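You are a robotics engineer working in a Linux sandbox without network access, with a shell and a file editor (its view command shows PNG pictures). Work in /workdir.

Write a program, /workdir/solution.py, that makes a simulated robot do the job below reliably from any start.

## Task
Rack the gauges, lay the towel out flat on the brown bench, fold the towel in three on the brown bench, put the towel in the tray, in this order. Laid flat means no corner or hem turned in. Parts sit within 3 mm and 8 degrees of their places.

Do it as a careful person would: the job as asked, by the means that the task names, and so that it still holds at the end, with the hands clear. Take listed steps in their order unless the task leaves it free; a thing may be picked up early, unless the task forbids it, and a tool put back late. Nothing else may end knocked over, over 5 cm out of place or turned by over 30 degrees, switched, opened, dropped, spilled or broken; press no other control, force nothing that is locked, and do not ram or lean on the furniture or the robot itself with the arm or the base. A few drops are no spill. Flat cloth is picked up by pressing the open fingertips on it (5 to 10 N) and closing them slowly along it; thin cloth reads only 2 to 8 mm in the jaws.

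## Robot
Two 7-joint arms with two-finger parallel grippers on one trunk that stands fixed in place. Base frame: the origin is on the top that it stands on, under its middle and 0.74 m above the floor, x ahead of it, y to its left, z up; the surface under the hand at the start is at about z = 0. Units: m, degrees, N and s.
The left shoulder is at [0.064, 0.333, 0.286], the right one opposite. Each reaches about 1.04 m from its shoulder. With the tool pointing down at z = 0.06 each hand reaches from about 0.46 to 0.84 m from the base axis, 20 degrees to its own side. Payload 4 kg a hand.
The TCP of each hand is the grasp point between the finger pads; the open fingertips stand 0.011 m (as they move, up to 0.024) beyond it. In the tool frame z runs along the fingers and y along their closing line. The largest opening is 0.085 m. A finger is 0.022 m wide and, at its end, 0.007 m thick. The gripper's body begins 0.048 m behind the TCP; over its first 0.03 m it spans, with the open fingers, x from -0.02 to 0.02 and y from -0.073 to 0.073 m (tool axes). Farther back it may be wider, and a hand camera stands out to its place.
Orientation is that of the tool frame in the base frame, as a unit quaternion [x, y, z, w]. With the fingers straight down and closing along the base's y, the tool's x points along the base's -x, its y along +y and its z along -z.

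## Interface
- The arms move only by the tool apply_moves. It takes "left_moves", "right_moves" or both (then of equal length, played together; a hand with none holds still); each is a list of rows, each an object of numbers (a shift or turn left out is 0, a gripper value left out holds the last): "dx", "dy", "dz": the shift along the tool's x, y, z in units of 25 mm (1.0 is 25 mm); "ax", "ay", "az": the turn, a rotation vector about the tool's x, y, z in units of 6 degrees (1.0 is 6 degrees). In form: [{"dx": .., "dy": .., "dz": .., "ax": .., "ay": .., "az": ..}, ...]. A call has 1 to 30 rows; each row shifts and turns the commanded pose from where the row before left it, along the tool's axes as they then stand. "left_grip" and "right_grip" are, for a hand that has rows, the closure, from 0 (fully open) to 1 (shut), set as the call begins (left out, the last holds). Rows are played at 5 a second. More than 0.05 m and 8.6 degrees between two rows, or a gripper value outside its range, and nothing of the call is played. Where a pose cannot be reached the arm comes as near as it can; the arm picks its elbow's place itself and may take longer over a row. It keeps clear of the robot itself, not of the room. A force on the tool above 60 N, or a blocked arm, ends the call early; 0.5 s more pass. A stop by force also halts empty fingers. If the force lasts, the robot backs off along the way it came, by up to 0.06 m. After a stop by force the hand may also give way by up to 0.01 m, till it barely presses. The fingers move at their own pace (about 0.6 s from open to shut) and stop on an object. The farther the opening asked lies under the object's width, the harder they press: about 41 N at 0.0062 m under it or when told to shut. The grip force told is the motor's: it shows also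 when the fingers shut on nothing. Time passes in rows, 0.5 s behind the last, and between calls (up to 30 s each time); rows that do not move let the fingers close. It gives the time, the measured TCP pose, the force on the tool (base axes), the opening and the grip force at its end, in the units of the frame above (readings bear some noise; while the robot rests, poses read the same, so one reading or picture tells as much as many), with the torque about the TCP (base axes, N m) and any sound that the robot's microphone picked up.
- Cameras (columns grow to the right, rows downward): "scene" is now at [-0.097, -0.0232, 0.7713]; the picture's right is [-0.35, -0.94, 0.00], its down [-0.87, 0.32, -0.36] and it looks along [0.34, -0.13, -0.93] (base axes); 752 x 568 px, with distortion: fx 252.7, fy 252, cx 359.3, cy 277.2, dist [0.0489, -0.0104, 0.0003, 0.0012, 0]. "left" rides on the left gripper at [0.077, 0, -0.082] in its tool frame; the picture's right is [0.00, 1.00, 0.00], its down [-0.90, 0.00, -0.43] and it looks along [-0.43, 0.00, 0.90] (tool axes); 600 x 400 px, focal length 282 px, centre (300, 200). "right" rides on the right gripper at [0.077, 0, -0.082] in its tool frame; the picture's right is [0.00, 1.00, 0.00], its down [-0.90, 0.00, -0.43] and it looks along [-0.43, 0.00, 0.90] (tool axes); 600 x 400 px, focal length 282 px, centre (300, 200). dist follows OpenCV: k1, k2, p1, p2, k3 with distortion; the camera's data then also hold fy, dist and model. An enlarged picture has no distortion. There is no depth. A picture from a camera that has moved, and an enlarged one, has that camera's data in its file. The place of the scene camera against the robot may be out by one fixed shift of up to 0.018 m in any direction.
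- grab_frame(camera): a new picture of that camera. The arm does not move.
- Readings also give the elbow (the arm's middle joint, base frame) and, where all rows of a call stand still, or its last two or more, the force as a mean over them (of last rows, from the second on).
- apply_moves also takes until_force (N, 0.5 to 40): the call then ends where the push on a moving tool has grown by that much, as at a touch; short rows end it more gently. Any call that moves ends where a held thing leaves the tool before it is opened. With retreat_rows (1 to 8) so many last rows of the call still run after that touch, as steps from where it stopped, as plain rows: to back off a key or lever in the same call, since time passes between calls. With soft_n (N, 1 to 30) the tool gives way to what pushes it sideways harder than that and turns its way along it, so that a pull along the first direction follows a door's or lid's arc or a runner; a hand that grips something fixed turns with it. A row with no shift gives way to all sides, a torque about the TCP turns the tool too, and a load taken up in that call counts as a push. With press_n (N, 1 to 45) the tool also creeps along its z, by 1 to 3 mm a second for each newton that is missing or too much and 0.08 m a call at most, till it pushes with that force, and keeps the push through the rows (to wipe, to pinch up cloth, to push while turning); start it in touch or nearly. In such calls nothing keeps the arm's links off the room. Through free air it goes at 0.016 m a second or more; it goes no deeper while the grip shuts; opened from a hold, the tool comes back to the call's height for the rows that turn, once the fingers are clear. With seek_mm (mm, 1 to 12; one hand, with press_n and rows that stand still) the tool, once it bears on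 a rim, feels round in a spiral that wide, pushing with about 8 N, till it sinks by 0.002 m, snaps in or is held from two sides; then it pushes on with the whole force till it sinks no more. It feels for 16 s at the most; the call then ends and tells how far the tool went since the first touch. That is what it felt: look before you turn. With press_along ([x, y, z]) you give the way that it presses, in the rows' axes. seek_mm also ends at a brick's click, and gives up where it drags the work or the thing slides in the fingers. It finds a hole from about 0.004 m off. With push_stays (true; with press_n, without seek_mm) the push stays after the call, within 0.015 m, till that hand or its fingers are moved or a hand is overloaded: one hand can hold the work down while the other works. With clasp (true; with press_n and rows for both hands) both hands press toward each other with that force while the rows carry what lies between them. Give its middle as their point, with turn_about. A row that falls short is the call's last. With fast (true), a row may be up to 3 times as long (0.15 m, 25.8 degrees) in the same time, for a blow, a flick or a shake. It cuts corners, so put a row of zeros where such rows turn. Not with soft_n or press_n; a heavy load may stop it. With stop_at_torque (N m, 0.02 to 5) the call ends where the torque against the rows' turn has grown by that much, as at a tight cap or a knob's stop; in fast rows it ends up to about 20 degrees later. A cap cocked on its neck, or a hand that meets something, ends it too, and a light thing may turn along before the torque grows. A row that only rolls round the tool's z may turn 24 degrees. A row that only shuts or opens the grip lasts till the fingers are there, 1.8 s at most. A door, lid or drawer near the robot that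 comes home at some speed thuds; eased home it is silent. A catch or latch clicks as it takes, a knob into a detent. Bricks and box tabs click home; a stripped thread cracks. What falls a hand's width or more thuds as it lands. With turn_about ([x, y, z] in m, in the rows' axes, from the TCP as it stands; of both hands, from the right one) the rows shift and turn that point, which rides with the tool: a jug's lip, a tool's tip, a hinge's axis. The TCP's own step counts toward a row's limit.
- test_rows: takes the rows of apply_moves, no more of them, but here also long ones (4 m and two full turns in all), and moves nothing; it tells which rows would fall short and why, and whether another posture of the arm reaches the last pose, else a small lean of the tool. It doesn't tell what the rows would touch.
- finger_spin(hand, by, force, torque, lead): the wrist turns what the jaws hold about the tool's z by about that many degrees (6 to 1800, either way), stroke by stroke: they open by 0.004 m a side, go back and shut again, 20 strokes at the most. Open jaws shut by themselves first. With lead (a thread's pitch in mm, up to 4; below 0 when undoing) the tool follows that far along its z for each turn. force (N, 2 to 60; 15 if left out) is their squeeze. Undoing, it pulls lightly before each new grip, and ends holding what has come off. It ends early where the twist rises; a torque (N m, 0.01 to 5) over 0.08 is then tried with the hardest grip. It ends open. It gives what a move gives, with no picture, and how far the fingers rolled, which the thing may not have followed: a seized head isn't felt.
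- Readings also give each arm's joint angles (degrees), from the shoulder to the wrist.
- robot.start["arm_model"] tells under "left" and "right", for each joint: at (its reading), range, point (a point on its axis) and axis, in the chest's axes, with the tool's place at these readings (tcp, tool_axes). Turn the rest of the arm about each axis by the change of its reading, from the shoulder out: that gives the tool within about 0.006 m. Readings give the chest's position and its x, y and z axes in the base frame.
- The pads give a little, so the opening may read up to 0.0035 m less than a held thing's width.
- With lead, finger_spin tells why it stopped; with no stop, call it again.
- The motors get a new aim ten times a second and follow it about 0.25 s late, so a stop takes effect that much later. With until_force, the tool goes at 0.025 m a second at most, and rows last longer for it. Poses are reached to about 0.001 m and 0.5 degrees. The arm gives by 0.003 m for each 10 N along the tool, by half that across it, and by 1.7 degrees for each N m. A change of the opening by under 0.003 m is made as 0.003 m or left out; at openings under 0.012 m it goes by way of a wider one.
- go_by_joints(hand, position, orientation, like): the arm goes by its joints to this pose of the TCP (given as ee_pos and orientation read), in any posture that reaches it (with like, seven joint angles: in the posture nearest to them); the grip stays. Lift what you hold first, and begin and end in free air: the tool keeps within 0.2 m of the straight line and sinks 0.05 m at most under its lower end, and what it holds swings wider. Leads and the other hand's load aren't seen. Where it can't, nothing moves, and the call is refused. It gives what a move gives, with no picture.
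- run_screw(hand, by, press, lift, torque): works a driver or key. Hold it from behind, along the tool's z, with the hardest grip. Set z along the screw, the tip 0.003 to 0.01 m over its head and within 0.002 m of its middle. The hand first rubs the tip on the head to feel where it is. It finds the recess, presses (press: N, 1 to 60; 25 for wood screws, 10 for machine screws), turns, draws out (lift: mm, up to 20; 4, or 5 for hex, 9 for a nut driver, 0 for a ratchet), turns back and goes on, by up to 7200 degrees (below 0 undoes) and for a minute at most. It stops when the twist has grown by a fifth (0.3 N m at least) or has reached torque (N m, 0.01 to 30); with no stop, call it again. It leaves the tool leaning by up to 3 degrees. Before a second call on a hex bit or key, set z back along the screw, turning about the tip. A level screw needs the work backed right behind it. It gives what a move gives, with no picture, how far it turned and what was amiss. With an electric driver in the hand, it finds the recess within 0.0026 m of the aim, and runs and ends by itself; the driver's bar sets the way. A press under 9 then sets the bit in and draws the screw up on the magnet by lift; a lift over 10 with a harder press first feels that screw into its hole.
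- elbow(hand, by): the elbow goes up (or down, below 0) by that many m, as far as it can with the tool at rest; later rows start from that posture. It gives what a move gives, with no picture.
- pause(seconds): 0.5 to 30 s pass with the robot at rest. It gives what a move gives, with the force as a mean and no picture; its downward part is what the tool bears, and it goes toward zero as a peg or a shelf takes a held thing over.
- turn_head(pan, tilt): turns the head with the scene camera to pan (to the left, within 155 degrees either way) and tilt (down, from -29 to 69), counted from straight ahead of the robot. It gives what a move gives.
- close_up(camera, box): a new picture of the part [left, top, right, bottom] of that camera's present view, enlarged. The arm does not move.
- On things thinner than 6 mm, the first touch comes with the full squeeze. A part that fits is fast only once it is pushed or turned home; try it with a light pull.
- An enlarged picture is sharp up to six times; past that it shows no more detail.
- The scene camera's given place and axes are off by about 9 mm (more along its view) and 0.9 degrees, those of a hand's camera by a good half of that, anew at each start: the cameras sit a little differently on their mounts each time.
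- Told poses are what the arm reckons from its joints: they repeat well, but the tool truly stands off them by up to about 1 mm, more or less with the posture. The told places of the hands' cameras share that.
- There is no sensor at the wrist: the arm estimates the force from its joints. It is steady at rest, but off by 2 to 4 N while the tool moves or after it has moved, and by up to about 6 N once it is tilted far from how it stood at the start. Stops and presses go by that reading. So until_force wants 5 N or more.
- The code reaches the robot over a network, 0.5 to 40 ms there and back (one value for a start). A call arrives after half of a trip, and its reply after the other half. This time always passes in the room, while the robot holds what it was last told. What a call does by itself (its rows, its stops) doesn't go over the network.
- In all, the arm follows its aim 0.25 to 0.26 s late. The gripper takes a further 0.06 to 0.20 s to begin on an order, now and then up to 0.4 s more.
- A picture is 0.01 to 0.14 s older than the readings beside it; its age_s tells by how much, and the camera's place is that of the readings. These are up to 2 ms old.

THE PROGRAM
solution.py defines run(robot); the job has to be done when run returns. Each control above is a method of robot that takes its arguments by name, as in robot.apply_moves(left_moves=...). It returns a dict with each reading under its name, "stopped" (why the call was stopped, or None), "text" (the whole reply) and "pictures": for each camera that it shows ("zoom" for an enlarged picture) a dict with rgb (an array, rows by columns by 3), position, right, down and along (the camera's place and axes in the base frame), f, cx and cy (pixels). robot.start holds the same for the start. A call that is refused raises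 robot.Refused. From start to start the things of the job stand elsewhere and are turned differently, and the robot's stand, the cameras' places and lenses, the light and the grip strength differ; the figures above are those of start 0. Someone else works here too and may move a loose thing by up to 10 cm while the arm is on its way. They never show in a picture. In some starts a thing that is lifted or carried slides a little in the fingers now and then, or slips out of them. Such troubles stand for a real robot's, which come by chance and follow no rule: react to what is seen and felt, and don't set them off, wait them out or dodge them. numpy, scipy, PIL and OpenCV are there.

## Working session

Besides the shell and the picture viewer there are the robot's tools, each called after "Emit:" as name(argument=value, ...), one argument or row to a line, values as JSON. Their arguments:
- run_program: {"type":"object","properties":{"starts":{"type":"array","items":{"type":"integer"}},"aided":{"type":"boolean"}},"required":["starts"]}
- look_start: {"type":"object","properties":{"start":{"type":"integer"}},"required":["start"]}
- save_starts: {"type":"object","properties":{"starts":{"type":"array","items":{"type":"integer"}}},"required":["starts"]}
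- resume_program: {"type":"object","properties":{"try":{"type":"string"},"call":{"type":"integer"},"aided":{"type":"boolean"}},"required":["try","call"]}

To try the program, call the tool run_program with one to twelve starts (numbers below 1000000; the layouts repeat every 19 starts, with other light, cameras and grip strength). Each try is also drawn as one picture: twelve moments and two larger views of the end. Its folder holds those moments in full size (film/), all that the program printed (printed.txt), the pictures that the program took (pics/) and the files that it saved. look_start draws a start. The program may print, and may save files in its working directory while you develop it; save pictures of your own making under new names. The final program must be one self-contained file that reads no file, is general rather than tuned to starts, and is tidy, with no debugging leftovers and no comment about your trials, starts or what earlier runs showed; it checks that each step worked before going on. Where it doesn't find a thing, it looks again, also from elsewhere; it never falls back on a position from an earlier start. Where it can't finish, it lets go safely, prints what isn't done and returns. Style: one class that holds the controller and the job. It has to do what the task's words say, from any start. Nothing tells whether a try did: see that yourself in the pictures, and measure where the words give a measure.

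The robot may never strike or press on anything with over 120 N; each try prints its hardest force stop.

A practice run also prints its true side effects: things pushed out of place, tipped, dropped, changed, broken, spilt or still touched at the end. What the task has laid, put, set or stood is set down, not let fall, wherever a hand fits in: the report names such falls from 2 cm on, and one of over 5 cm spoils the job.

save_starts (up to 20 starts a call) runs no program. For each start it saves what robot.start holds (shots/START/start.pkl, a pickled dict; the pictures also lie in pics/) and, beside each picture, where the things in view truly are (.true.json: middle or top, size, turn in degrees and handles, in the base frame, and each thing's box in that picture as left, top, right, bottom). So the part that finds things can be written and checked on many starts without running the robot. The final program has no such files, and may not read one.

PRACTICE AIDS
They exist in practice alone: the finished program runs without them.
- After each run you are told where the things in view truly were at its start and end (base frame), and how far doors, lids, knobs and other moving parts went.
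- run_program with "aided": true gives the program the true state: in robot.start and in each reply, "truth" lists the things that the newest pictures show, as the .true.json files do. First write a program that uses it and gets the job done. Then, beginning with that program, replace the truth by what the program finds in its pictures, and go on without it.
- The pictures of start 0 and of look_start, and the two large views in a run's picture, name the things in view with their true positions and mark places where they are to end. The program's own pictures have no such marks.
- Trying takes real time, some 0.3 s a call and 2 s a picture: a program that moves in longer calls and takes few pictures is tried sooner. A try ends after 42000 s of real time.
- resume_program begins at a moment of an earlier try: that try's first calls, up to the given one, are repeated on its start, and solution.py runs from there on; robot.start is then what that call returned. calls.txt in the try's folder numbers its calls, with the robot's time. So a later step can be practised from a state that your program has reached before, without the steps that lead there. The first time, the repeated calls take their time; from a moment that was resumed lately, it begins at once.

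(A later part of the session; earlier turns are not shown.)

```bash
cd /workdir && ls && wc -l src/* && cat src/00_head.py src/10_geometry.py
```

```text
__pycache__
build.sh
dev.py
job.py
lg.sh
lib.py
mont.py
pics
runs
shots
solution.py
src
start0
t_bias.py
t_bias2.py
t_col.py
t_find.py
t_fing.py
t_held.py
t_hs.py
t_pad.py
t_pick.py
t_plan.py
t_plan2.py
t_rack.py
t_view.py
v
   75 src/00_head.py
  138 src/10_geometry.py
  133 src/20_motion.py
  184 src/30_camera.py
  239 src/40_find.py
  262 src/50_gauges.py
    3 src/99_tail.py
 1034 total
"""Rack the plug gauges, lay the towel flat, fold it in three and put it in the tray.

Lengths are in metres and angles in radians, in the base frame unless a name says otherwise.
A pose is a pair (position, rotation matrix) of a hand's TCP.
"""
from itertools import combinations, product
from types import SimpleNamespace as Record

import cv2
import numpy as np
from scipy import ndimage
from scipy.spatial.transform import Rotation

HANDS = ("left", "right")
OTHER = {"left": "right", "right": "left"}
DEG = np.pi / 180
UP = np.array([0.0, 0.0, 1.0])
HEADINGS = np.arange(0, 360, 7.5) * DEG

# The robot.
OPENING = 0.085
TIP = 0.024                 # the shut fingertips stand this far beyond the TCP
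CAMERA_PLACE = np.array([0.077, 0.0, -0.0817])
CAMERA_AXES = np.array([[0.0, 1.0, 0.0], [-0.9028, 0.0, -0.4301], [-0.4301, 0.0, 0.9028]])
MOUNT_SPREAD = np.array([0.004, 0.004, 0.007, 0.006, 0.006, 0.006])
TRAVEL_HEIGHT = 0.14
# The edges of an open finger pad that its camera sees: two ends (tool axes, y from the pad's face), and a weight.
PAD_EDGES = (((-0.0111, 0, -0.023), (-0.0115, 0, 0.004), 14), ((-0.0077, 0, 0.0102), (0.0053, 0, 0.0104), 10),
             ((0.0103, 0.001, 0.0084), (0.0103, 0.006, 0.0084), 8), ((0.0107, 0.002, -0.0271), (0.0107, 0.006, -0.0271), 6),
             ((0.0107, 0.0014, -0.0246), (0.0103, 0.0014, 0.0064), 12),
             ((0.0107, 0.0066, -0.0246), (0.0103, 0.0066, 0.0064), 12))

# The things.
GAUGES = {"red": 0.016, "green": 0.020, "blue": 0.024, "white": 0.028, "orange": 0.032, "black": 0.039}
GAUGE_HEIGHT, PLUG_HEIGHT, HANDLE_RADIUS = 0.06, 0.0195, 0.007
RACK_SIZE, RACK_HEIGHT = np.array([0.294, 0.075]), 0.02
HOLES = {"red": -0.1183, "green": -0.0753, "blue": -0.0313, "white": 0.0137, "orange": 0.0607, "black": 0.1117}
HOLE_LINE, HOLE_RIM, HOLE_FLOOR = 0.0025, 0.0008, 0.006
TRAY_SIZE, TRAY_HEIGHT = np.array([0.35, 0.22]), 0.035
TOWEL_SIZE = np.array([0.39, 0.28])

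# Ranges of hue (degrees), saturation and brightness (the bench's is 1) of the things' colours.
COLOURS = {"red": (-20, 12, 0.40, 2, 0.3, 9), "green": (85, 170, 0.20, 2, 0.3, 9), "blue": (195, 245, 0.25, 2, 0.2, 9),
           "white": (-99, 399, -1, 0.22, 1.1, 9), "orange": (14, 34, 0.55, 2, 0.7, 9), "black": (-99, 399, -1, 0.2, -1, 1.0),
           "steel": (-99, 399, -1, 0.18, 0.6, 9), "brown": (10, 31, 0.14, 0.62, 0.1, 1.7), "wood": (32, 48, 0.24, 0.57, 1.1, 9),
           "yellow": (38, 62, 0.50, 2, 0.1, 9)}

# The grid of the top views of the bench: its first cell, its shape and its cell size.
MAP = Record(origin=np.array([-0.55, -1.05]), shape=(800, 1050), cell=0.002)


class Job:
    """The controller of the two arms and the job that it does with them."""

    def __init__(self, robot):
        self.robot = robot
        self.state = dict(robot.start)
        self.random = np.random.default_rng(0)
        self.shoulder, self.aim, self.mount, self.focal = {}, {}, {}, {}
        for hand in HANDS:
            model = robot.start["arm_model"][hand]
            points = np.array(model["point"]) + self.state["chest position"]
            self.shoulder[hand] = np.r_[points[0, :2], points[1, 2]]
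            self.upper_arm = np.linalg.norm(points[3] - points[1])
            self.forearm = np.linalg.norm(points[5] - points[3])
            self.hand_length = np.linalg.norm(np.subtract(model["tcp"], model["point"][5]))
            self.aim[hand] = self.pose(hand)
        self.bench = self.room = self.rack = self.tray = None
        self.heap = np.zeros((0, 2))
        self.gauges = {}
        self.racked = set()
        self.held = None
        self.misses = []
        self.visited = [self.aim[hand][0] for hand in HANDS] + [self.rest_pose(hand)[0] for hand in HANDS]

    # ------------------------------------------------------------------ geometry

    @staticmethod
    def unit(angle):
        return np.stack([np.cos(angle), np.sin(angle)], -1)

    @staticmethod
    def bearing(vector):
        return np.arctan2(vector[..., 1], vector[..., 0])

    @staticmethod
    def wrap(angle):
        return (angle + np.pi) % (2 * np.pi) - np.pi

    @staticmethod
    def at(xy, z):
        xy = np.asarray(xy, float)[..., :2]
        shape = np.broadcast_shapes(xy.shape[:-1], np.shape(z))
        return np.concatenate([np.broadcast_to(xy, shape + (2,)), np.broadcast_to(z, shape)[..., None]], -1)

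    @staticmethod
    def turn(axis, angle):
        """Rotation matrices about the x (0), y (1) or z (2) axis."""
        i, j = (axis + 1) % 3, (axis + 2) % 3
        matrix = np.zeros(np.shape(angle) + (3, 3))
        matrix[..., axis, axis] = 1
        matrix[..., i, i] = matrix[..., j, j] = np.cos(angle)
        matrix[..., j, i] = np.sin(angle)
        matrix[..., i, j] = -np.sin(angle)
        return matrix

    def attitude(self, heading, tilt=0.0):
        """Fingers down with the camera toward heading, then swung toward heading about the closing line."""
        return self.turn(2, heading) @ self.turn(1, -np.asarray(tilt)) @ np.diag([1.0, -1.0, -1.0])

    def corners(self, box):
        """The corners, anticlockwise, of a box given by its centre, angle and size."""
        signs = np.array([[1, -1], [1, 1], [-1, 1], [-1, -1]])
        return box.centre + (signs * box.size / 2) @ self.turn(2, box.angle)[:2, :2].T

    def outside(self, box, points):
        """How far points lie outside a box, seen from above; negative inside it."""
        local = np.abs((points[..., :2] - box.centre) @ self.turn(2, box.angle)[:2, :2]) - box.size / 2
        return np.linalg.norm(np.maximum(local, 0), axis=-1) + np.minimum(local.max(-1), 0)

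    @staticmethod
    def box_around(points):
        centre, size, angle = cv2.minAreaRect(np.float32(points))
        if size[0] < size[1]:
            size, angle = size[::-1], angle + 90
        return Record(centre=np.array(centre), size=np.array(size), angle=angle * DEG)

    # ------------------------------------------------------------------ model of the arms

    def posture(self, hand, position, rotation):
        """The elbow-up joint angles (swing, shoulder, elbow, forearm roll, wrist, tool roll) for poses."""
        wrist = position - self.hand_length * rotation[..., 2] - self.shoulder[hand]
        a, b = self.upper_arm, self.forearm
        elbow = np.arccos(np.clip(((wrist ** 2).sum(-1) - a * a - b * b) / (2 * a * b), -1, 1))
        lift = (np.arctan2(np.hypot(wrist[..., 0], wrist[..., 1]), wrist[..., 2])
                - np.arctan2(b * np.sin(elbow), a + b * np.cos(elbow)))
        swing = self.bearing(wrist)
        frame = self.turn(2, swing) @ self.turn(1, lift + elbow)
        rest = np.swapaxes(frame, -1, -2) @ rotation * [-1, -1, 1]
        roll = self.bearing(rest[..., 2])
        bend = np.arccos(np.clip(rest[..., 2, 2], -1, 1))
        spin = np.arctan2(rest[..., 2, 1], -rest[..., 2, 0])
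        return np.stack([swing, lift, elbow, roll, bend, spin], -1)

    def placed(self, hand, joints):
        """The pose and the elbow's place for such joint angles."""
        swing, lift, elbow, roll, bend, spin = np.moveaxis(joints, -1, 0)
        upper = self.turn(2, swing) @ self.turn(1, lift)
        fore = upper @ self.turn(1, elbow)
        rotation = fore @ self.turn(2, roll) @ self.turn(1, bend) @ self.turn(2, spin) * [-1, -1, 1]
        joint = self.shoulder[hand] + self.upper_arm * upper[..., 2]
        return joint + self.forearm * fore[..., 2] + self.hand_length * rotation[..., 2], rotation, joint

    def slack(self, hand, position, rotation):
        """The angle left to the nearest joint limit or singular posture; negative out of reach."""
        swing, lift, elbow, roll, bend, spin = np.moveaxis(self.posture(hand, position, rotation), -1, 0) / DEG
        return DEG * np.min([150 - np.abs(swing), lift, 115 - lift, elbow - 14, 142 - elbow, 100 - np.abs(roll),
                             bend - 10, 113 - bend, 168 - np.abs(spin)], 0)

    def balls(self, hand, position, rotation, opening=0.05):
        """Balls (x, y, z, radius) that cover the moving arm, and those that cover its hand."""
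        elbow = self.placed(hand, self.posture(hand, position, rotation))[2][..., None, :]
        wrist = (position - self.hand_length * rotation[..., 2])[..., None, :]
        share = np.linspace(0, 1, 7)[1:, None]
        arm = np.concatenate([self.shoulder[hand] + (elbow - self.shoulder[hand]) * share,
                              elbow + (wrist - elbow) * share], -2)
        half = opening / 2
        local = [[0, 0, z, 0.048] for z in (-0.25, -0.19, -0.135, -0.095)] + [[-0.04, 0, -0.09, 0.025]]
        for side in (-1, 1):
            local += [[0, side * (half + 0.002), 0.012, 0.011], [0, side * (half + 0.004), -0.006, 0.013],
                      [0, side * (half + 0.009), -0.028, 0.017], [0, side * (half / 2 + 0.03), -0.055, 0.022],
                      [0.082, side * 0.025, -0.095, 0.026]]
        local = np.array(local)
        centres = position[..., None, :] + local[:, :3] @ np.swapaxes(rotation, -1, -2)
        return (np.concatenate([arm, np.full(arm.shape[:-1] + (1,), 0.052)], -1),
                np.concatenate([centres, np.broadcast_to(local[:, 3:], centres.shape[:-1] + (1,))], -1))

    def fixed_balls(self):
        """Balls that cover the trunk, the head's mast and the columns under the shoulders."""
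        balls = [[0, 0, 0.02, 0.068], [0, 0, 0.07, 0.06], [0.05, 0, 0.11, 0.035]]
        balls += [[-0.09 * share, 0, 0.13 + 0.65 * share, 0.045] for share in np.linspace(0, 1, 12)]
        balls += [[*self.shoulder[hand][:2], z, 0.052] for hand in HANDS for z in (0.02, 0.07, 0.12, 0.17, 0.22)]
        return np.array(balls + [[*self.shoulder[hand], 0.065] for hand in HANDS])

    @staticmethod
    def gap(first, second):
        a, b = first[..., :3], second[..., :3]
        squares = (a * a).sum(-1)[..., :, None] + (b * b).sum(-1)[..., None, :] - 2 * a @ np.swapaxes(b, -1, -2)
        return (np.sqrt(np.abs(squares)) - first[..., :, None, 3] - second[..., None, :, 3]).min((-1, -2))

    def clearance(self, hand, position, rotation, opening=0.05, other=None):
        """The gap between an arm and the rest of the robot, with the other hand at other or where it is."""
        arm, tool = self.balls(hand, position, rotation, opening)
        rest = np.concatenate(self.balls(OTHER[hand], *(other or self.aim[OTHER[hand]])), -2)
        moving = np.concatenate([arm[..., 2:, :], tool], -2)
        return np.min([self.gap(moving, self.fixed_balls()), self.gap(moving, rest),
                       self.gap(tool, arm[..., :4, :])], 0)

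    def overhang(self, hand, position, rotation):
        """How far an arm stands out beyond the space that is known to be free of walls."""
        balls = np.concatenate(self.balls(hand, position, rotation), -2)
        return (self.outside(self.room, balls) + balls[..., 3]).max(-1)


    def strain(self, hand, position, rotation, opening, obstacles, other=None):
        """The cost of poses: it grows near joint limits, the robot, things and the bench's edge, and is over 50 in them."""
        tool = self.balls(hand, position, rotation, opening)[1]
        large = tool[..., tool.reshape(-1, *tool.shape[-2:])[0, :, 3] > 0.015, :]
        margins = np.array([self.slack(hand, position, rotation) / (8 * DEG),
                            self.clearance(hand, position, rotation, opening, other) / 0.025,
                            self.gap(tool, obstacles) / 0.012, (large[..., 2] - large[..., 3]).min(-1) / 0.008])
        return ((np.maximum(0, 1 - margins) ** 2).sum(0) + 50 * (margins.min(0) < 0)
                + 40 * np.maximum(0, self.overhang(hand, position, rotation)))
```

```bash
cd /workdir && cat src/20_motion.py src/30_camera.py
```

```text
    # ------------------------------------------------------------------ moving

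    def call(self, control, **arguments):
        reply = getattr(self.robot, control)(**arguments)
        self.state.update(reply)
        return reply

    def pose(self, hand):
        return np.array(self.state[hand + "_ee_pos"]), Rotation.from_quat(self.state[hand + "_orientation"]).as_matrix()

    def force(self, hand):
        return np.array(self.state[hand + "_contact_force"])

    def width(self, hand):
        return self.state[hand + "_width"]

    def rows(self, hand, path):
        rows, (position, rotation) = [], self.aim[hand]
        for next_position, next_rotation in path:
            shift = rotation.T @ (next_position - position) / 0.025
            turn = Rotation.from_matrix(rotation.T @ next_rotation).as_rotvec(degrees=True) / 6
            rows.append(dict(zip(("dx", "dy", "dz", "ax", "ay", "az"), map(float, (*shift, *turn)))))
            position, rotation = next_position, next_rotation
        return rows

    def resample(self, paths, step, angle):
        """Equally long paths from the present aims through the same poses, in rows of at most step and angle."""
        paths = {hand: [self.aim[hand], *path] for hand, path in paths.items()}
        places = {hand: np.array([pose[0] for pose in path]) for hand, path in paths.items()}
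        turns = {hand: Rotation.from_matrix([pose[1] for pose in path]) for hand, path in paths.items()}
        legs = {hand: (turns[hand][:-1].inv() * turns[hand][1:]).as_rotvec() for hand in paths}
        need = np.max([np.maximum(np.linalg.norm(np.diff(places[hand], axis=0), axis=1) / step,
                                  np.linalg.norm(legs[hand], axis=1) / angle) for hand in paths], 0)
        marks = np.r_[0, np.cumsum(need + 1e-6)]
        index = np.interp(np.linspace(0, marks[-1], int(np.ceil(marks[-1])) + 1)[1:], marks, np.arange(len(marks)))
        leg = np.minimum(index.astype(int), len(need) - 1)
        share = (index - leg)[:, None]
        return {hand: list(zip(places[hand][leg] * (1 - share) + places[hand][leg + 1] * share,
                               (turns[hand][leg] * Rotation.from_rotvec(legs[hand][leg] * share)).as_matrix()))
                for hand in paths}

    def follow(self, paths, step=0.047, opening=None, **options):
        """Move hands through lists of poses together. Tells whether they got to the end."""
        pace = 2 if options.get("fast") else 1
        paths = self.resample(paths, step * pace, 8.3 * DEG * pace)
        for first in range(0, len(next(iter(paths.values()))), 30):
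            part = {hand: path[first:first + 30] for hand, path in paths.items()}
            if not self.play(part, opening, **options):
                return False
        return True

    def play(self, paths, opening=None, **options):
        """One call of apply_moves, with one row for each pose; keeps track of the commanded poses."""
        for hand, path in paths.items():
            options[hand + "_moves"] = self.rows(hand, path)
            if opening is not None:
                options[hand + "_grip"] = float(np.clip(1 - opening / OPENING, 0, 1))
        reply = self.call("apply_moves", **options)
        done = not reply["stopped"] and "out of reach" not in reply["text"]
        for hand, path in paths.items():
            position, rotation = self.pose(hand)
            on_course = np.linalg.norm(position - path[-1][0]) < 0.012
            yielding = "press_n" in options or "soft_n" in options
            self.aim[hand] = path[-1] if done and on_course and not yielding else (position, rotation)
        return done

    def hold(self, hands, rows=1, opening=None, **options):
        return self.play({hand: [self.aim[hand]] * rows for hand in hands}, opening, **options)

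    def shift(self, hands, offset, **options):
        return self.follow({hand: [(self.aim[hand][0] + offset, self.aim[hand][1])] for hand in hands}, **options)

    def rest_pose(self, hand):
        return self.at(self.shoulder[hand][:2] + [0.35, 0.0], 0.25), self.attitude(0.0)

    def route(self, hand, start, end, other=None):
        """A way by the joints between two poses in free air: its stops, and how much nearer than wanted it gets to harm."""
        first, last = self.posture(hand, *start), self.posture(hand, *end)
        share = np.linspace(0, 1, 12)[:, None]
        for count, spread in ((1, 0.0), (80, 0.15), (240, 0.4)):
            vias = (first + last) / 2 + spread * self.random.standard_normal((count, 1, 6))
            positions, rotations, _ = self.placed(hand, np.concatenate([first + (vias - first) * share,
                                                                        vias + (last - vias) * share], 1))
            margins = np.array([self.clearance(hand, positions, rotations, other=other) - 0.02,
                                0.02 - self.overhang(hand, positions, rotations),
                                positions[..., 2] - min(start[0][2], end[0][2], 0.2) + 0.01,
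                                0.1 * self.slack(hand, positions, rotations)])
            wanted = np.minimum(0, margins[..., [0, -1]].min(-1)) - 0.003
            lack = np.maximum(0, wanted - margins.min(-1)).max(0)
            best = (lack + 0.002 * np.linalg.norm(vias[:, 0] - (first + last) / 2, axis=-1)).argmin()
            if lack[best] == 0:
                break
        return [(positions[best, 11], rotations[best, 11])] * (count > 1) + [end], lack[best]

    def travel(self, goals, opening=None):
        """Take hands through free air to their goals, one after the other. Tells whether they got there."""
        goals = dict(goals)
        while goals:
            routes = {hand: self.route(hand, self.aim[hand], goal) for hand, goal in goals.items()}
            hand = max(routes, key=lambda hand: min(0.03, self.clearance(hand, *goals[hand])) - routes[hand][1])
            if routes[hand][1] > 0.015 or not all(self.jump(hand, stop) for stop in routes[hand][0]):
                return False
            if opening is not None and abs(self.width(hand) - opening) > 0.004:
                self.hold([hand], opening=opening)
            del goals[hand]
        return True

    def rise(self, hands, height=TRAVEL_HEIGHT, **options):
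        """Lift hands straight up to at least this height."""
        paths = {hand: [(self.at(self.aim[hand][0], height), self.aim[hand][1])]
                 for hand in hands if self.aim[hand][0][2] < height - 0.005}
        return not paths or self.follow(paths, **options)

    def rest(self, hands, opening=None):
        """Take hands out of the way."""
        self.rise(hands)
        return self.travel({hand: self.rest_pose(hand) for hand in hands}, opening)

    def jump(self, hand, goal):
        """Go by the joints to a pose in free air, into the elbow-up posture."""
        if np.linalg.norm(self.aim[hand][0] - goal[0]) + np.abs(self.aim[hand][1] - goal[1]).max() < 1e-4:
            return True
        swing, lift, elbow, roll, bend, spin = self.posture(hand, *goal) / DEG
        side = 1 if hand == "left" else -1
        like = [float(angle) for angle in (-side * swing, lift, 0, elbow, side * roll, bend, side * spin)]
        try:
            self.call("go_by_joints", hand=hand, position=goal[0].tolist(), like=like,
                      orientation=Rotation.from_matrix(goal[1]).as_quat().tolist())
        except self.robot.Refused:
            return False
        arrived = np.linalg.norm(self.pose(hand)[0] - goal[0]) < 0.005
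        self.aim[hand] = goal if arrived else self.pose(hand)
        return arrived
    # ------------------------------------------------------------------ cameras

    def picture(self, camera, box=None):
        """A new picture with its camera's data, corrected for the mount of a hand's camera."""
        if box is None:
            raw = self.call("grab_frame", camera=camera)["pictures"][camera]
        else:
            raw = self.call("close_up", camera=camera, box=[int(edge) for edge in box])["pictures"]["zoom"]
        return self.develop(camera, raw)

    def develop(self, camera, raw):
        rgb, axes = raw["rgb"], np.array([raw["right"], raw["down"], raw["along"]])
        lens = np.array([[raw["f"], 0, raw["cx"] - 0.5], [0, raw.get("fy", raw["f"]), raw["cy"] - 0.5], [0, 0, 1]])
        if "dist" in raw:
            rgb = cv2.undistort(rgb, lens, np.array(raw["dist"], float))
        mount = self.mount.get(camera, np.zeros(6))
        position = raw["position"] + mount[:3] @ axes
        matrix = lens @ Rotation.from_rotvec(mount[3:]).as_matrix().T @ axes
        view = Record(camera=camera, rgb=rgb, position=position, matrix=matrix, focal=raw["f"],
                      log=np.log(rgb.astype(np.float32) + 12), colours={}, blurred={})
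        view.free = self.free_of_robot(view)
        view.hsv = cv2.cvtColor(cv2.GaussianBlur(rgb.astype(np.float32) / 255, (0, 0), 0.7), cv2.COLOR_RGB2HSV)
        hue, saturation, value = np.moveaxis(view.hsv, -1, 0)
        hue[hue > 300] -= 360
        brown = (np.abs(hue - 22) < 9) & (np.abs(saturation - 0.38) < 0.2) & (view.free > 0)
        value /= np.percentile(value[brown], 65) if brown.mean() > 0.03 else 0.45
        return view

    @staticmethod
    def colour(view, name):
        """How surely each pixel has this colour, from 0 to 1."""
        if name not in view.colours:
            low, high = np.float32(COLOURS[name]).reshape(3, 2).T
            inside = np.minimum(view.hsv - low, high - view.hsv) / np.float32([4, 0.1, 0.25])
            view.colours[name] = np.clip(inside + 0.5, 0, 1).prod(-1) * view.free
        return view.colours[name]

    @staticmethod
    def pixels(view, points):
        rays = ((points - view.position).reshape(-1, 3) @ view.matrix.T).reshape(np.shape(points))
        return rays[..., :2] / np.maximum(rays[..., 2:], 1e-3)

    @staticmethod
    def ground(view, pixels, z):
        rays = np.concatenate([pixels, np.ones_like(pixels[..., :1])], -1) @ np.linalg.inv(view.matrix).T
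        return view.position + rays * (z - view.position[2]) / rays[..., 2:]

    def free_of_robot(self, view):
        """The pixels that look downward and that the robot doesn't cover."""
        rows, columns = np.indices(view.rgb.shape[:2])
        rays = np.dstack([columns, rows, np.ones_like(rows)]) @ np.linalg.inv(view.matrix).T
        free = np.uint8(rays[..., 2] < -0.3 * np.linalg.norm(rays, axis=-1))
        balls = [self.fixed_balls()]
        for hand in HANDS:
            position, rotation = self.pose(hand)
            arm, tool = self.balls(hand, position, rotation, self.width(hand))
            balls.append(arm[:8])
            if hand != view.camera:
                balls += [arm[8:], tool]
                continue
            half, tip = self.width(hand) / 2, 0.013 + 0.013 * np.sqrt(max(0, 1 - (self.width(hand) / OPENING) ** 2))
            for side, (outer, front) in product((-1, 1), ((0.010, tip), (0.018, tip - 0.02), (0.05, tip - 0.045))):
                block = np.array(list(product((-0.012, 0.015), side * (half + np.array([-0.001, outer])),
                                              (front, -0.05))))
                cv2.fillConvexPoly(free, cv2.convexHull(np.int32(self.pixels(view, position + block @ rotation.T))), 0)
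        for ball in np.concatenate(balls):
            if (ball[:3] - view.position) @ view.matrix[2] > 1.5 * ball[3]:
                shell = ball[:3] + 1.08 * ball[3] * self.shell()
                cv2.fillConvexPoly(free, cv2.convexHull(np.int32(self.pixels(view, shell).clip(-3e4, 3e4))), 0)
        return free

    def shell(self):
        """Points spread evenly over a unit sphere."""
        z = np.linspace(-1, 1, 60)
        return self.at(np.sqrt(1 - z * z)[:, None] * self.unit(2.4 * np.arange(60)), z)

    def close_look(self, hand, points, margin=1.3):
        """An enlarged picture of the part of the hand's view that shows these points."""
        position, rotation = self.pose(hand)
        local = ((np.reshape(points, (-1, 3)) - position) @ rotation - CAMERA_PLACE) @ CAMERA_AXES.T
        local -= self.mount[hand][:3]
        pixels = local[:, :2] / np.maximum(local[:, 2:], 0.02) * self.focal[hand] + [300, 200]
        half = np.clip((np.ptp(pixels, axis=0) / [600, 400]).max() * margin, 0.2, 1) * np.array([300, 200])
        centre = np.clip((pixels.min(0) + pixels.max(0)) / 2, half, [600, 400] - half)
        return self.picture(hand, None if half[0] > 270 else [*(centre - half), *(centre + half)])

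    @staticmethod
    def top_view(view, image, z, grid=MAP):
        """An image of a view, redrawn on the level plane at z; rows run along x and columns along y."""
        plane = np.array([[0, grid.cell, grid.origin[0]], [grid.cell, 0, grid.origin[1]], [0, 0, z]])
        plane[:, 2] -= view.position
        return cv2.warpPerspective(image, view.matrix @ plane, grid.shape[::-1], flags=cv2.INTER_LINEAR | cv2.WARP_INVERSE_MAP)

    @staticmethod
    def grid_around(centre, reach, cell=MAP.cell):
        return Record(origin=centre[:2] - reach, shape=(int(2 * reach / cell) + 1,) * 2, cell=cell)

    @staticmethod
    def cells(mask, grid=MAP):
        return grid.origin + np.argwhere(mask) * grid.cell

    @staticmethod
    def strokes(line, count):
        """A straight line between two points, as count short strokes."""
        points = np.linspace(*np.array(line, float), count + 1)
        return np.stack([points[:-1], points[1:]], -2)

    @staticmethod
    def contrast(view, strokes, reach, masked=True):
        """How strong an edge a view has along rows of strokes, comparing what lies reach to either side; in pixels."""
        reach = max(1.0, round(2 * reach) / 2)
        if reach not in view.blurred:
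            view.blurred[reach] = cv2.GaussianBlur(view.log, (0, 0), 0.6 * reach)
        strokes = np.float32(strokes)
        middle, along = (strokes[..., 0, :] + strokes[..., 1, :]) / 2, strokes[..., 1, :] - strokes[..., 0, :]
        along *= reach / (np.hypot(along[..., :1], along[..., 1:]) + 1e-6)

        def change(step):
            first, second = (cv2.remap(view.blurred[reach], side, None, cv2.INTER_LINEAR, borderMode=cv2.BORDER_REPLICATE)
                             for side in (middle + step, middle - step))
            return np.sqrt(np.einsum("...i,...i", first - second, first - second))

        strength = np.maximum(0, change(along[..., ::-1] * np.float32([1, -1])) - 1.5 * change(along))
        strength /= strength + 0.2
        if masked:
            strength = np.where(cv2.remap(view.free, middle, None, cv2.INTER_NEAREST) > 0, strength, 0.15)
        return strength.mean(-1)

    def edge_score(self, view, strokes, reach, masked=True):
        """The same for strokes and a reach in space."""
        distance = np.median(np.linalg.norm(strokes[::20, ::5, 0] - view.position, axis=-1))
        return self.contrast(view, self.pixels(view, strokes), reach * view.focal / distance, masked)

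    def search(self, score, start, spread, coarse, count=150):
        """The parameters that score best, by a random search that narrows as the edges are taken sharper."""
        mean, spread = np.array(start, float), np.array(spread, float)
        cover = np.diag(spread ** 2)
        for index, share in enumerate(np.linspace(1, 0, 3 + len(spread)).tolist() + [0, 0]):
            trials = self.random.multivariate_normal(mean, cover, count * (1 if index else 5))
            scores = score(trials, coarse * share ** 1.5) - 0.0004 * (((trials - start) / spread) ** 2).sum(1)
            best = trials[np.argsort(-scores)[:count // 12]]
            mean, cover = best.mean(0), 1.6 * np.cov(best.T) + 2e-5 * np.diag(spread ** 2)
        return mean, scores.max()

    def fit_outline(self, views, outline, start, spread, coarse):
        """Fit an outline, a function from trial parameters to strokes in space, to the views' edges."""
        def score(trials, reach):
            strokes = outline(trials)
            return np.mean([self.edge_score(view, strokes, reach) for view in views], 0)

        return self.search(score, start, spread, coarse, 50 * len(spread))

    def calibrate(self, hand):
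        """Find how a hand's camera truly sits on its mount from where it sees the open finger pads."""
        view = self.picture(hand)
        self.focal[hand] = view.focal
        edges = []
        for side in (-1, 1):
            def point(x, y, z):
                return [x, side * (self.width(hand) / 2 + y), z]
            edges += [self.strokes([point(*a), point(*b)], count) for a, b, count in PAD_EDGES]
        edges = (np.concatenate(edges) - CAMERA_PLACE) @ CAMERA_AXES.T

        def score(trials, reach):
            local = edges - trials[:, None, None, :3]
            local -= np.cross(trials[:, None, None, 3:], local)
            return self.contrast(view, local[..., :2] / local[..., 2:] * view.focal + [299.5, 199.5], reach, False)

        self.mount[hand], _ = self.search(score, np.zeros(6), MOUNT_SPREAD, 5, 500)

    def viewpoint(self, hand, target, height, other=None):
        """A pose from which the hand's camera, about so high up, has the target well clear of the fingers."""
        offset = target[:2] - self.shoulder[hand][:2]
        swing = self.bearing(offset)
        distance = np.linalg.norm(offset)
        radii = np.arange(0.25, 0.75, 0.02)
        tilts = np.arctan2(distance - radii, height) + 14 * DEG
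        rotations = self.attitude(np.full(len(radii), swing), tilts)
        positions = self.at(self.shoulder[hand][:2] + radii[:, None] * self.unit(swing), height) - rotations @ CAMERA_PLACE
        cost = (np.abs(radii - distance) + 5 * np.maximum(0, 7 * DEG - self.slack(hand, positions, rotations))
                + 20 * np.maximum(0, 0.02 - self.clearance(hand, positions, rotations, OPENING, other))
                + 2 * np.maximum(0, self.overhang(hand, positions, rotations) - 0.02))
        return positions[cost.argmin()], rotations[cost.argmin()]
```

```bash
cd /workdir && cat src/40_find.py
```

```text
    # ------------------------------------------------------------------ finding things

    def mosaic(self, views, colour, z, grid=MAP):
        """The share of the views that show this colour at each cell of a level plane."""
        total = sum(self.top_view(view, np.dstack([self.colour(view, colour), np.float32(view.free)]), z, grid)
                    for view in views)
        return total[..., 0] / (total[..., 1] + 0.05)

    @staticmethod
    def patches(mask, least=1):
        """The connected parts of a mask with so many cells at least, the largest first."""
        _, labels, stats, _ = cv2.connectedComponentsWithStats(np.uint8(mask))
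        areas = stats[1:, cv2.CC_STAT_AREA]
        return [labels == index + 1 for index in np.argsort(-areas)[:8] if areas[index] >= least]

    @staticmethod
    def morph(mask, operation, radius):
        disc = cv2.getStructuringElement(cv2.MORPH_ELLIPSE, (2 * radius + 1,) * 2)
        return cv2.morphologyEx(np.uint8(mask), operation, disc) > 0

    def ring(self, centre, radius, first=0.0, last=1.0, count=24):
        """Strokes along a level circle, from one share of a turn to another."""
        points = centre + self.at(radius * self.unit(2 * np.pi * np.linspace(first, last, count + 1)), 0.0)
        return np.stack([points[:-1], points[1:]], -2)

    def rectangle(self, size, z, inset=0.0, count=16):
        """Strokes along the sides of a level rectangle around the origin, short of its corners by inset."""
        x, y = size / 2
        sides = [[[side * x, inset - y, z], [side * x, y - inset, z]] for side in (-1, 1)]
        sides += [[[inset - x, side * y, z], [x - inset, side * y, z]] for side in (-1, 1)]
        return np.concatenate([self.strokes(side, count) for side in sides])

    def laid(self, strokes, trials):
        """Strokes of a thing that lies level, for trial values of its x, y and angle."""
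        points = strokes.reshape(-1, 3) @ np.swapaxes(self.turn(2, trials[:, 2]), -1, -2) + self.at(trials, 0.0)[:, None]
        return points.reshape(-1, *strokes.shape)

    def find_bench(self, view):
        """The bench's outline from a picture that shows it as a whole."""
        brown = self.morph(self.mosaic([view], "brown", 0.0) > 0.5, cv2.MORPH_OPEN, 12)
        parts = [part for part in self.patches(brown, 1500) if np.linalg.norm(self.cells(part), axis=1).min() < 0.55]
        return self.fit_bench([view], self.box_around(self.cells(np.any(parts, 0))), 0.02) if parts else None

    def fit_bench(self, views, box, spread):
        """Move each edge of the bench's outline to where the views show the brown top ending."""
        sides = self.rectangle(np.array([2.0, 2.0]), 0.0, count=40)

        def outline(trials):
            low, high = (-box.size / 2 + trials[:, :2])[:, None, None], (box.size / 2 + trials[:, 2:4])[:, None, None]
            local = self.at(low + (high - low) * (sides[..., :2] + 1) / 2, 0.0)
            return local @ np.swapaxes(self.turn(2, box.angle + trials[:, 4:]), -1, -2) + self.at(box.centre, 0.0)

        views = [Record(**{**vars(view), "log": 0.3 * np.dstack([self.colour(view, "brown"), view.log]), "blurred": {}})
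                 for view in views]
        fit, _ = self.fit_outline(views, outline, np.zeros(5), [spread] * 4 + [0.015], 0.015)
        return self.box_around(outline(fit[None]).reshape(-1, 3)[:, :2])

    def find_level(self, views, colour, size, z, strokes):
        """The box of a coloured thing of known size and outline, which may be turned end for end."""
        share = self.mosaic(views, colour, z)
        mask = self.morph(self.morph(share > 0.4, cv2.MORPH_OPEN, 1), cv2.MORPH_CLOSE, 4)
        fits = []
        for part in self.patches(mask & self.on_bench(), 0.2 * size.prod() / MAP.cell ** 2)[:3]:
            box = self.box_around(self.cells(part))
            near = self.best_views(views, self.at(self.cells(part)[::50], z))
            spread = [0.004 + np.abs(box.size - size).max() / 3] * 2 + [0.04]
            for angle in (box.angle, box.angle + np.pi):
                fits.append(self.fit_outline(near, lambda trials: self.laid(strokes, trials), [*box.centre, angle],
                                             spread, 0.005))
        if fits:
            fit, score = max(fits, key=lambda fit: fit[1])
            return Record(centre=fit[:2], angle=fit[2], size=size, score=score)

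    def on_bench(self, grid=MAP):
        corners = (self.corners(self.bench) - grid.origin)[:, ::-1] / grid.cell
        return cv2.fillConvexPoly(np.zeros(grid.shape, np.uint8), np.int32(corners), 1) > 0

    def rack_outline(self):
        holes = [self.ring([HOLES[name], HOLE_LINE, RACK_HEIGHT], size / 2 + HOLE_RIM) for name, size in GAUGES.items()]
        return np.concatenate([self.rectangle(RACK_SIZE, RACK_HEIGHT), *holes])

    def tray_outline(self):
        return self.rectangle(TRAY_SIZE, TRAY_HEIGHT, 0.015, 24)

    def sample(self, view, image, points):
        pixels = np.float32(self.pixels(view, points))
        return cv2.remap(image, np.atleast_3d(pixels).reshape(len(pixels), -1, 2), None, cv2.INTER_LINEAR).reshape(pixels.shape[:-1])

    def best_views(self, views, points, count=3):
        """Up to count of the views that show the most of these points."""
        shares = np.array([self.sample(view, view.free, points).mean() for view in views])
        return [views[index] for index in np.argsort(-shares)[:count] if shares[index] >= 0.5 * shares.max()]

    def gauge_outline(self, name, base, axis, view, held=False):
        """Strokes along the edges that a view shows of gauges with their plugs' ends at base."""
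        across = np.cross(axis, view.position - base)
        across /= np.linalg.norm(across, axis=-1, keepdims=True)
        frame = np.stack(np.broadcast_arrays(across, np.cross(across, axis), axis), -2)
        radius, hidden = GAUGES[name] / 2, 0.02 if held else -0.12
        local = [self.ring(GAUGE_HEIGHT * UP, HANDLE_RADIUS - 0.0009, 0, 0.5, 8),
                 self.ring((GAUGE_HEIGHT - 0.0008) * UP, HANDLE_RADIUS, 0.5, 1, 12),
                 self.ring(PLUG_HEIGHT * UP, radius - 0.0003, hidden, 0.5 - hidden, 20),
                 self.ring(0.0005 * UP, radius - 0.0003, 0, 0.5, 10)]
        sides = [(radius, 0.001, PLUG_HEIGHT, 3)] + [(HANDLE_RADIUS, PLUG_HEIGHT + 0.003, GAUGE_HEIGHT, 8)] * (not held)
        local += [self.strokes([[side * x, 0, low], [side * x, 0, high]], count)
                  for x, low, high, count in sides for side in (-1, 1)]
        local = np.concatenate(local)
        return (base[:, None] + local.reshape(-1, 3) @ frame).reshape(-1, *local.shape)

    def colour_match(self, views, name, base, axis):
        """How well the views show the colours of this gauge's handle and of its steel plug, for trial poses."""
        handle = base[:, None] + np.linspace(0.032, GAUGE_HEIGHT, 6)[:, None] * axis[..., None, :]
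        match, steel, seen = np.zeros((3, len(base)))
        for view in views:
            across = np.cross(axis, view.position - base)
            across *= (0.35 * GAUGES[name] / np.linalg.norm(across, axis=-1, keepdims=True))
            plug = ((base + (0.01 + 0.01 * axis[..., 2:]) * axis)[:, None]
                    + np.array([[-1], [1]]) * (across * np.maximum(axis[..., 2:], 0.3))[:, None])
            match += self.sample(view, self.colour(view, name), handle).mean(1)
            steel += self.sample(view, self.colour(view, "steel"), plug).mean(1)
            seen += self.sample(view, view.free, handle).mean(1)
        doubt = 0.0 if name in ("red", "green") else 0.4
        return np.minimum(1, 1.8 * match / (seen + 0.2)) * (1 - doubt + doubt * np.minimum(1, 2.5 * steel / (seen + 0.2)))

    def gauge_score(self, views, name, base, axis, reach):
        """The colours' match in all views, times the edges' strength in the view that shows them best."""
        edges = [self.edge_score(view, self.gauge_outline(name, base, axis, view), reach) for view in views]
        return np.max(edges, 0) * self.colour_match(views, name, base, axis)

    def fit_gauge(self, views, name, guess, spread):
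        """Refine a gauge's pose: the place of one that stands; also the height and the axis of one that doesn't."""
        def posed(trials):
            if guess.axis[2] == 1:
                return self.at(trials, guess.base[2]), UP
            axis = self.at(np.cos(trials[:, 4:]) * self.unit(trials[:, 3]), np.sin(trials[:, 4]))
            return trials[:, :3] - 0.035 * axis, axis

        start, spreads = guess.base[:2], [spread] * 2
        if guess.axis[2] < 1:
            start = [*(guess.base + 0.035 * guess.axis), self.bearing(guess.axis), np.arcsin(guess.axis[2])]
            spreads = [spread] * 3 + [0.12, 0.12]
        views = self.best_views(views, guess.base + np.array([[0.01], [0.035], [GAUGE_HEIGHT]]) * guess.axis, 4)
        fit, score = self.search(lambda trials, reach: self.gauge_score(views, name, *posed(trials), reach),
                                 start, spreads, 0.6 * spread, 40 * len(spreads))
        base, axis = posed(fit[None])
        return Record(base=base[0], axis=axis.reshape(3), score=score)

    def missed(self, name, places):
        """How often this gauge has been tried for in vain at these places."""
        tried = np.array([place for other, place in self.misses if other == name]).reshape(-1, 2)
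        return (np.linalg.norm(places[..., None, :2] - tried, axis=-1) < 0.025).sum(-1)

    def likely_cells(self, views, name, heights, grid, count):
        """The places where the views agree best on a small patch of a gauge's colour at these heights."""
        share = np.mean([self.mosaic(views, name, z, grid) for z in heights], 0)
        votes = (cv2.GaussianBlur(share, (0, 0), 1.2) - cv2.GaussianBlur(share, (0, 0), 7)) * self.on_bench(grid)
        places = self.cells(votes > 0.03, grid)[np.argsort(-votes[votes > 0.03])]
        for other in self.racked:
            places = places[np.linalg.norm(places - self.hole(other)[:2], axis=1) > 0.02]
        places = places[(np.linalg.norm(places, axis=1) > 0.09) & (self.missed(name, places) < 3)]
        if self.tray and name == "blue":
            places = places[np.abs(self.outside(self.tray, places)) > 0.012]
        return places[:count]

    def best_guesses(self, views, name, base, axis):
        """Fits from the two best of many trial poses that lie apart."""
        scores = self.gauge_score(views, name, base, axis, 0.002) if len(base) else np.zeros(0)
        for _ in range(2):
            if scores.max(initial=0) > 0.05:
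                best = scores.argmax()
                yield self.fit_gauge(views, name, Record(base=base[best], axis=axis[best]), 0.003)
                scores[np.linalg.norm(base - base[best], axis=1) < 0.02] = 0

    def find_gauge(self, views, name, grid=MAP):
        """A gauge that stands or lies, as a record with the end of its plug (base) and its axis, or None."""
        places = self.likely_cells(views, name, (0.042, 0.057), grid, 3000)
        base = self.at(places, RACK_HEIGHT * (self.outside(self.rack, places) < 0))
        found = list(self.best_guesses(views, name, base, np.broadcast_to(UP, base.shape)))
        if max([0] + [gauge.score for gauge in found]) < 0.35:
            radius = GAUGES[name] / 2
            for level, pitch in product((0.0, RACK_HEIGHT - 0.005), (0.0, np.arctan2(HANDLE_RADIUS - radius, 0.04))):
                height = level + radius * np.cos(pitch) + 0.022 * np.sin(pitch)
                middle = self.at(self.likely_cells(views, name, (height,), grid, 400)[::2], height)
                axis = np.tile(self.at(np.cos(pitch) * self.unit(HEADINGS[::2]), np.sin(pitch)), (len(middle), 1))
                base = np.repeat(middle, len(HEADINGS[::2]), 0) - 0.042 * axis
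                found += self.best_guesses(views, name, base, axis)
        best = max(found, key=lambda gauge: gauge.score + 0.1 * gauge.axis[2], default=None)
        return best if best and best.score > 0.14 else None

    def set_bench(self, bench):
        """Take this outline for the bench. No wall stands at an edge beyond which a hand has been."""
        axes = self.turn(2, bench.angle)[:2, :2]
        local = (np.array(self.visited)[:, :2] - bench.centre) @ axes
        low, high = (bench.size / 2 + 0.2 * ((side * local).max(0) > bench.size / 2 + 0.06) for side in (-1, 1))
        self.bench = bench
        self.room = Record(centre=bench.centre + axes @ (high - low) / 2, angle=bench.angle, size=low + high)

    def look_round(self, hand, swing, height):
        """A picture of the bench from above, with the arm swung to this angle or as far as there is room."""
        for share in (1, 0.7, 0.45):
            goal = self.viewpoint(hand, self.shoulder[hand][:2] + 0.32 * self.unit(share * swing * DEG), height)
            fits = swing == 0 or self.overhang(hand, *goal) < -0.02
            if fits and self.clearance(hand, *goal, OPENING) > 0.01 and self.travel({hand: goal}, OPENING):
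                return [self.picture(hand)]
        return []

    def get_ready(self):
        """Bring the hands round, check their cameras and find the bench."""
        for hand in HANDS * 2:
            if hand not in self.mount and self.jump(hand, self.rest_pose(hand)):
                self.calibrate(hand)
        self.require(len(self.mount) == 2, "a hand can't be brought over the bench")
        for pan in (0, -40, 40):
            self.call("turn_head", pan=pan, tilt=69)
            if bench := self.find_bench(self.picture("scene")):
                return self.set_bench(self.fit_bench([self.picture(hand) for hand in HANDS], bench, 0.025))
        self.require(False, "the bench isn't in sight")

    def survey(self):
        """Find the rack, the tray and the loose gauges, looking from more places while something is missing."""
        views = []
        for swings, height in (((50, -50, 0), 0.42), ((75, 25, -25, -75), 0.36)):
            for hand in HANDS:
                self.rest([OTHER[hand]])
                views += [view for swing in swings for view in self.look_round(hand, swing, height)]
            self.require(views, "the arms can't get to where they see the bench")
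            self.set_bench(self.fit_bench(views, self.bench, 0.02))
            self.rack = self.rack or self.find_level(views, "wood", RACK_SIZE, RACK_HEIGHT, self.rack_outline())
            self.tray = self.find_level(views, "blue", TRAY_SIZE, TRAY_HEIGHT, self.tray_outline()) or self.tray
            yellow = self.morph(self.mosaic(views, "yellow", 0.035) > 0.5, cv2.MORPH_OPEN, 2)
            self.heap = self.cells(yellow & (np.indices(MAP.shape) % 5 == 0).all(0))
            if not self.rack:
                continue
            found = {name: self.find_gauge(views, name) for name in GAUGES if name not in self.racked}
            self.gauges = {name: gauge for name, gauge in {**self.gauges, **found}.items() if gauge}
            if self.tray and all(gauge and gauge.score > 0.3 for gauge in found.values()):
                break
        self.require(self.rack, "the rack isn't in sight")
```

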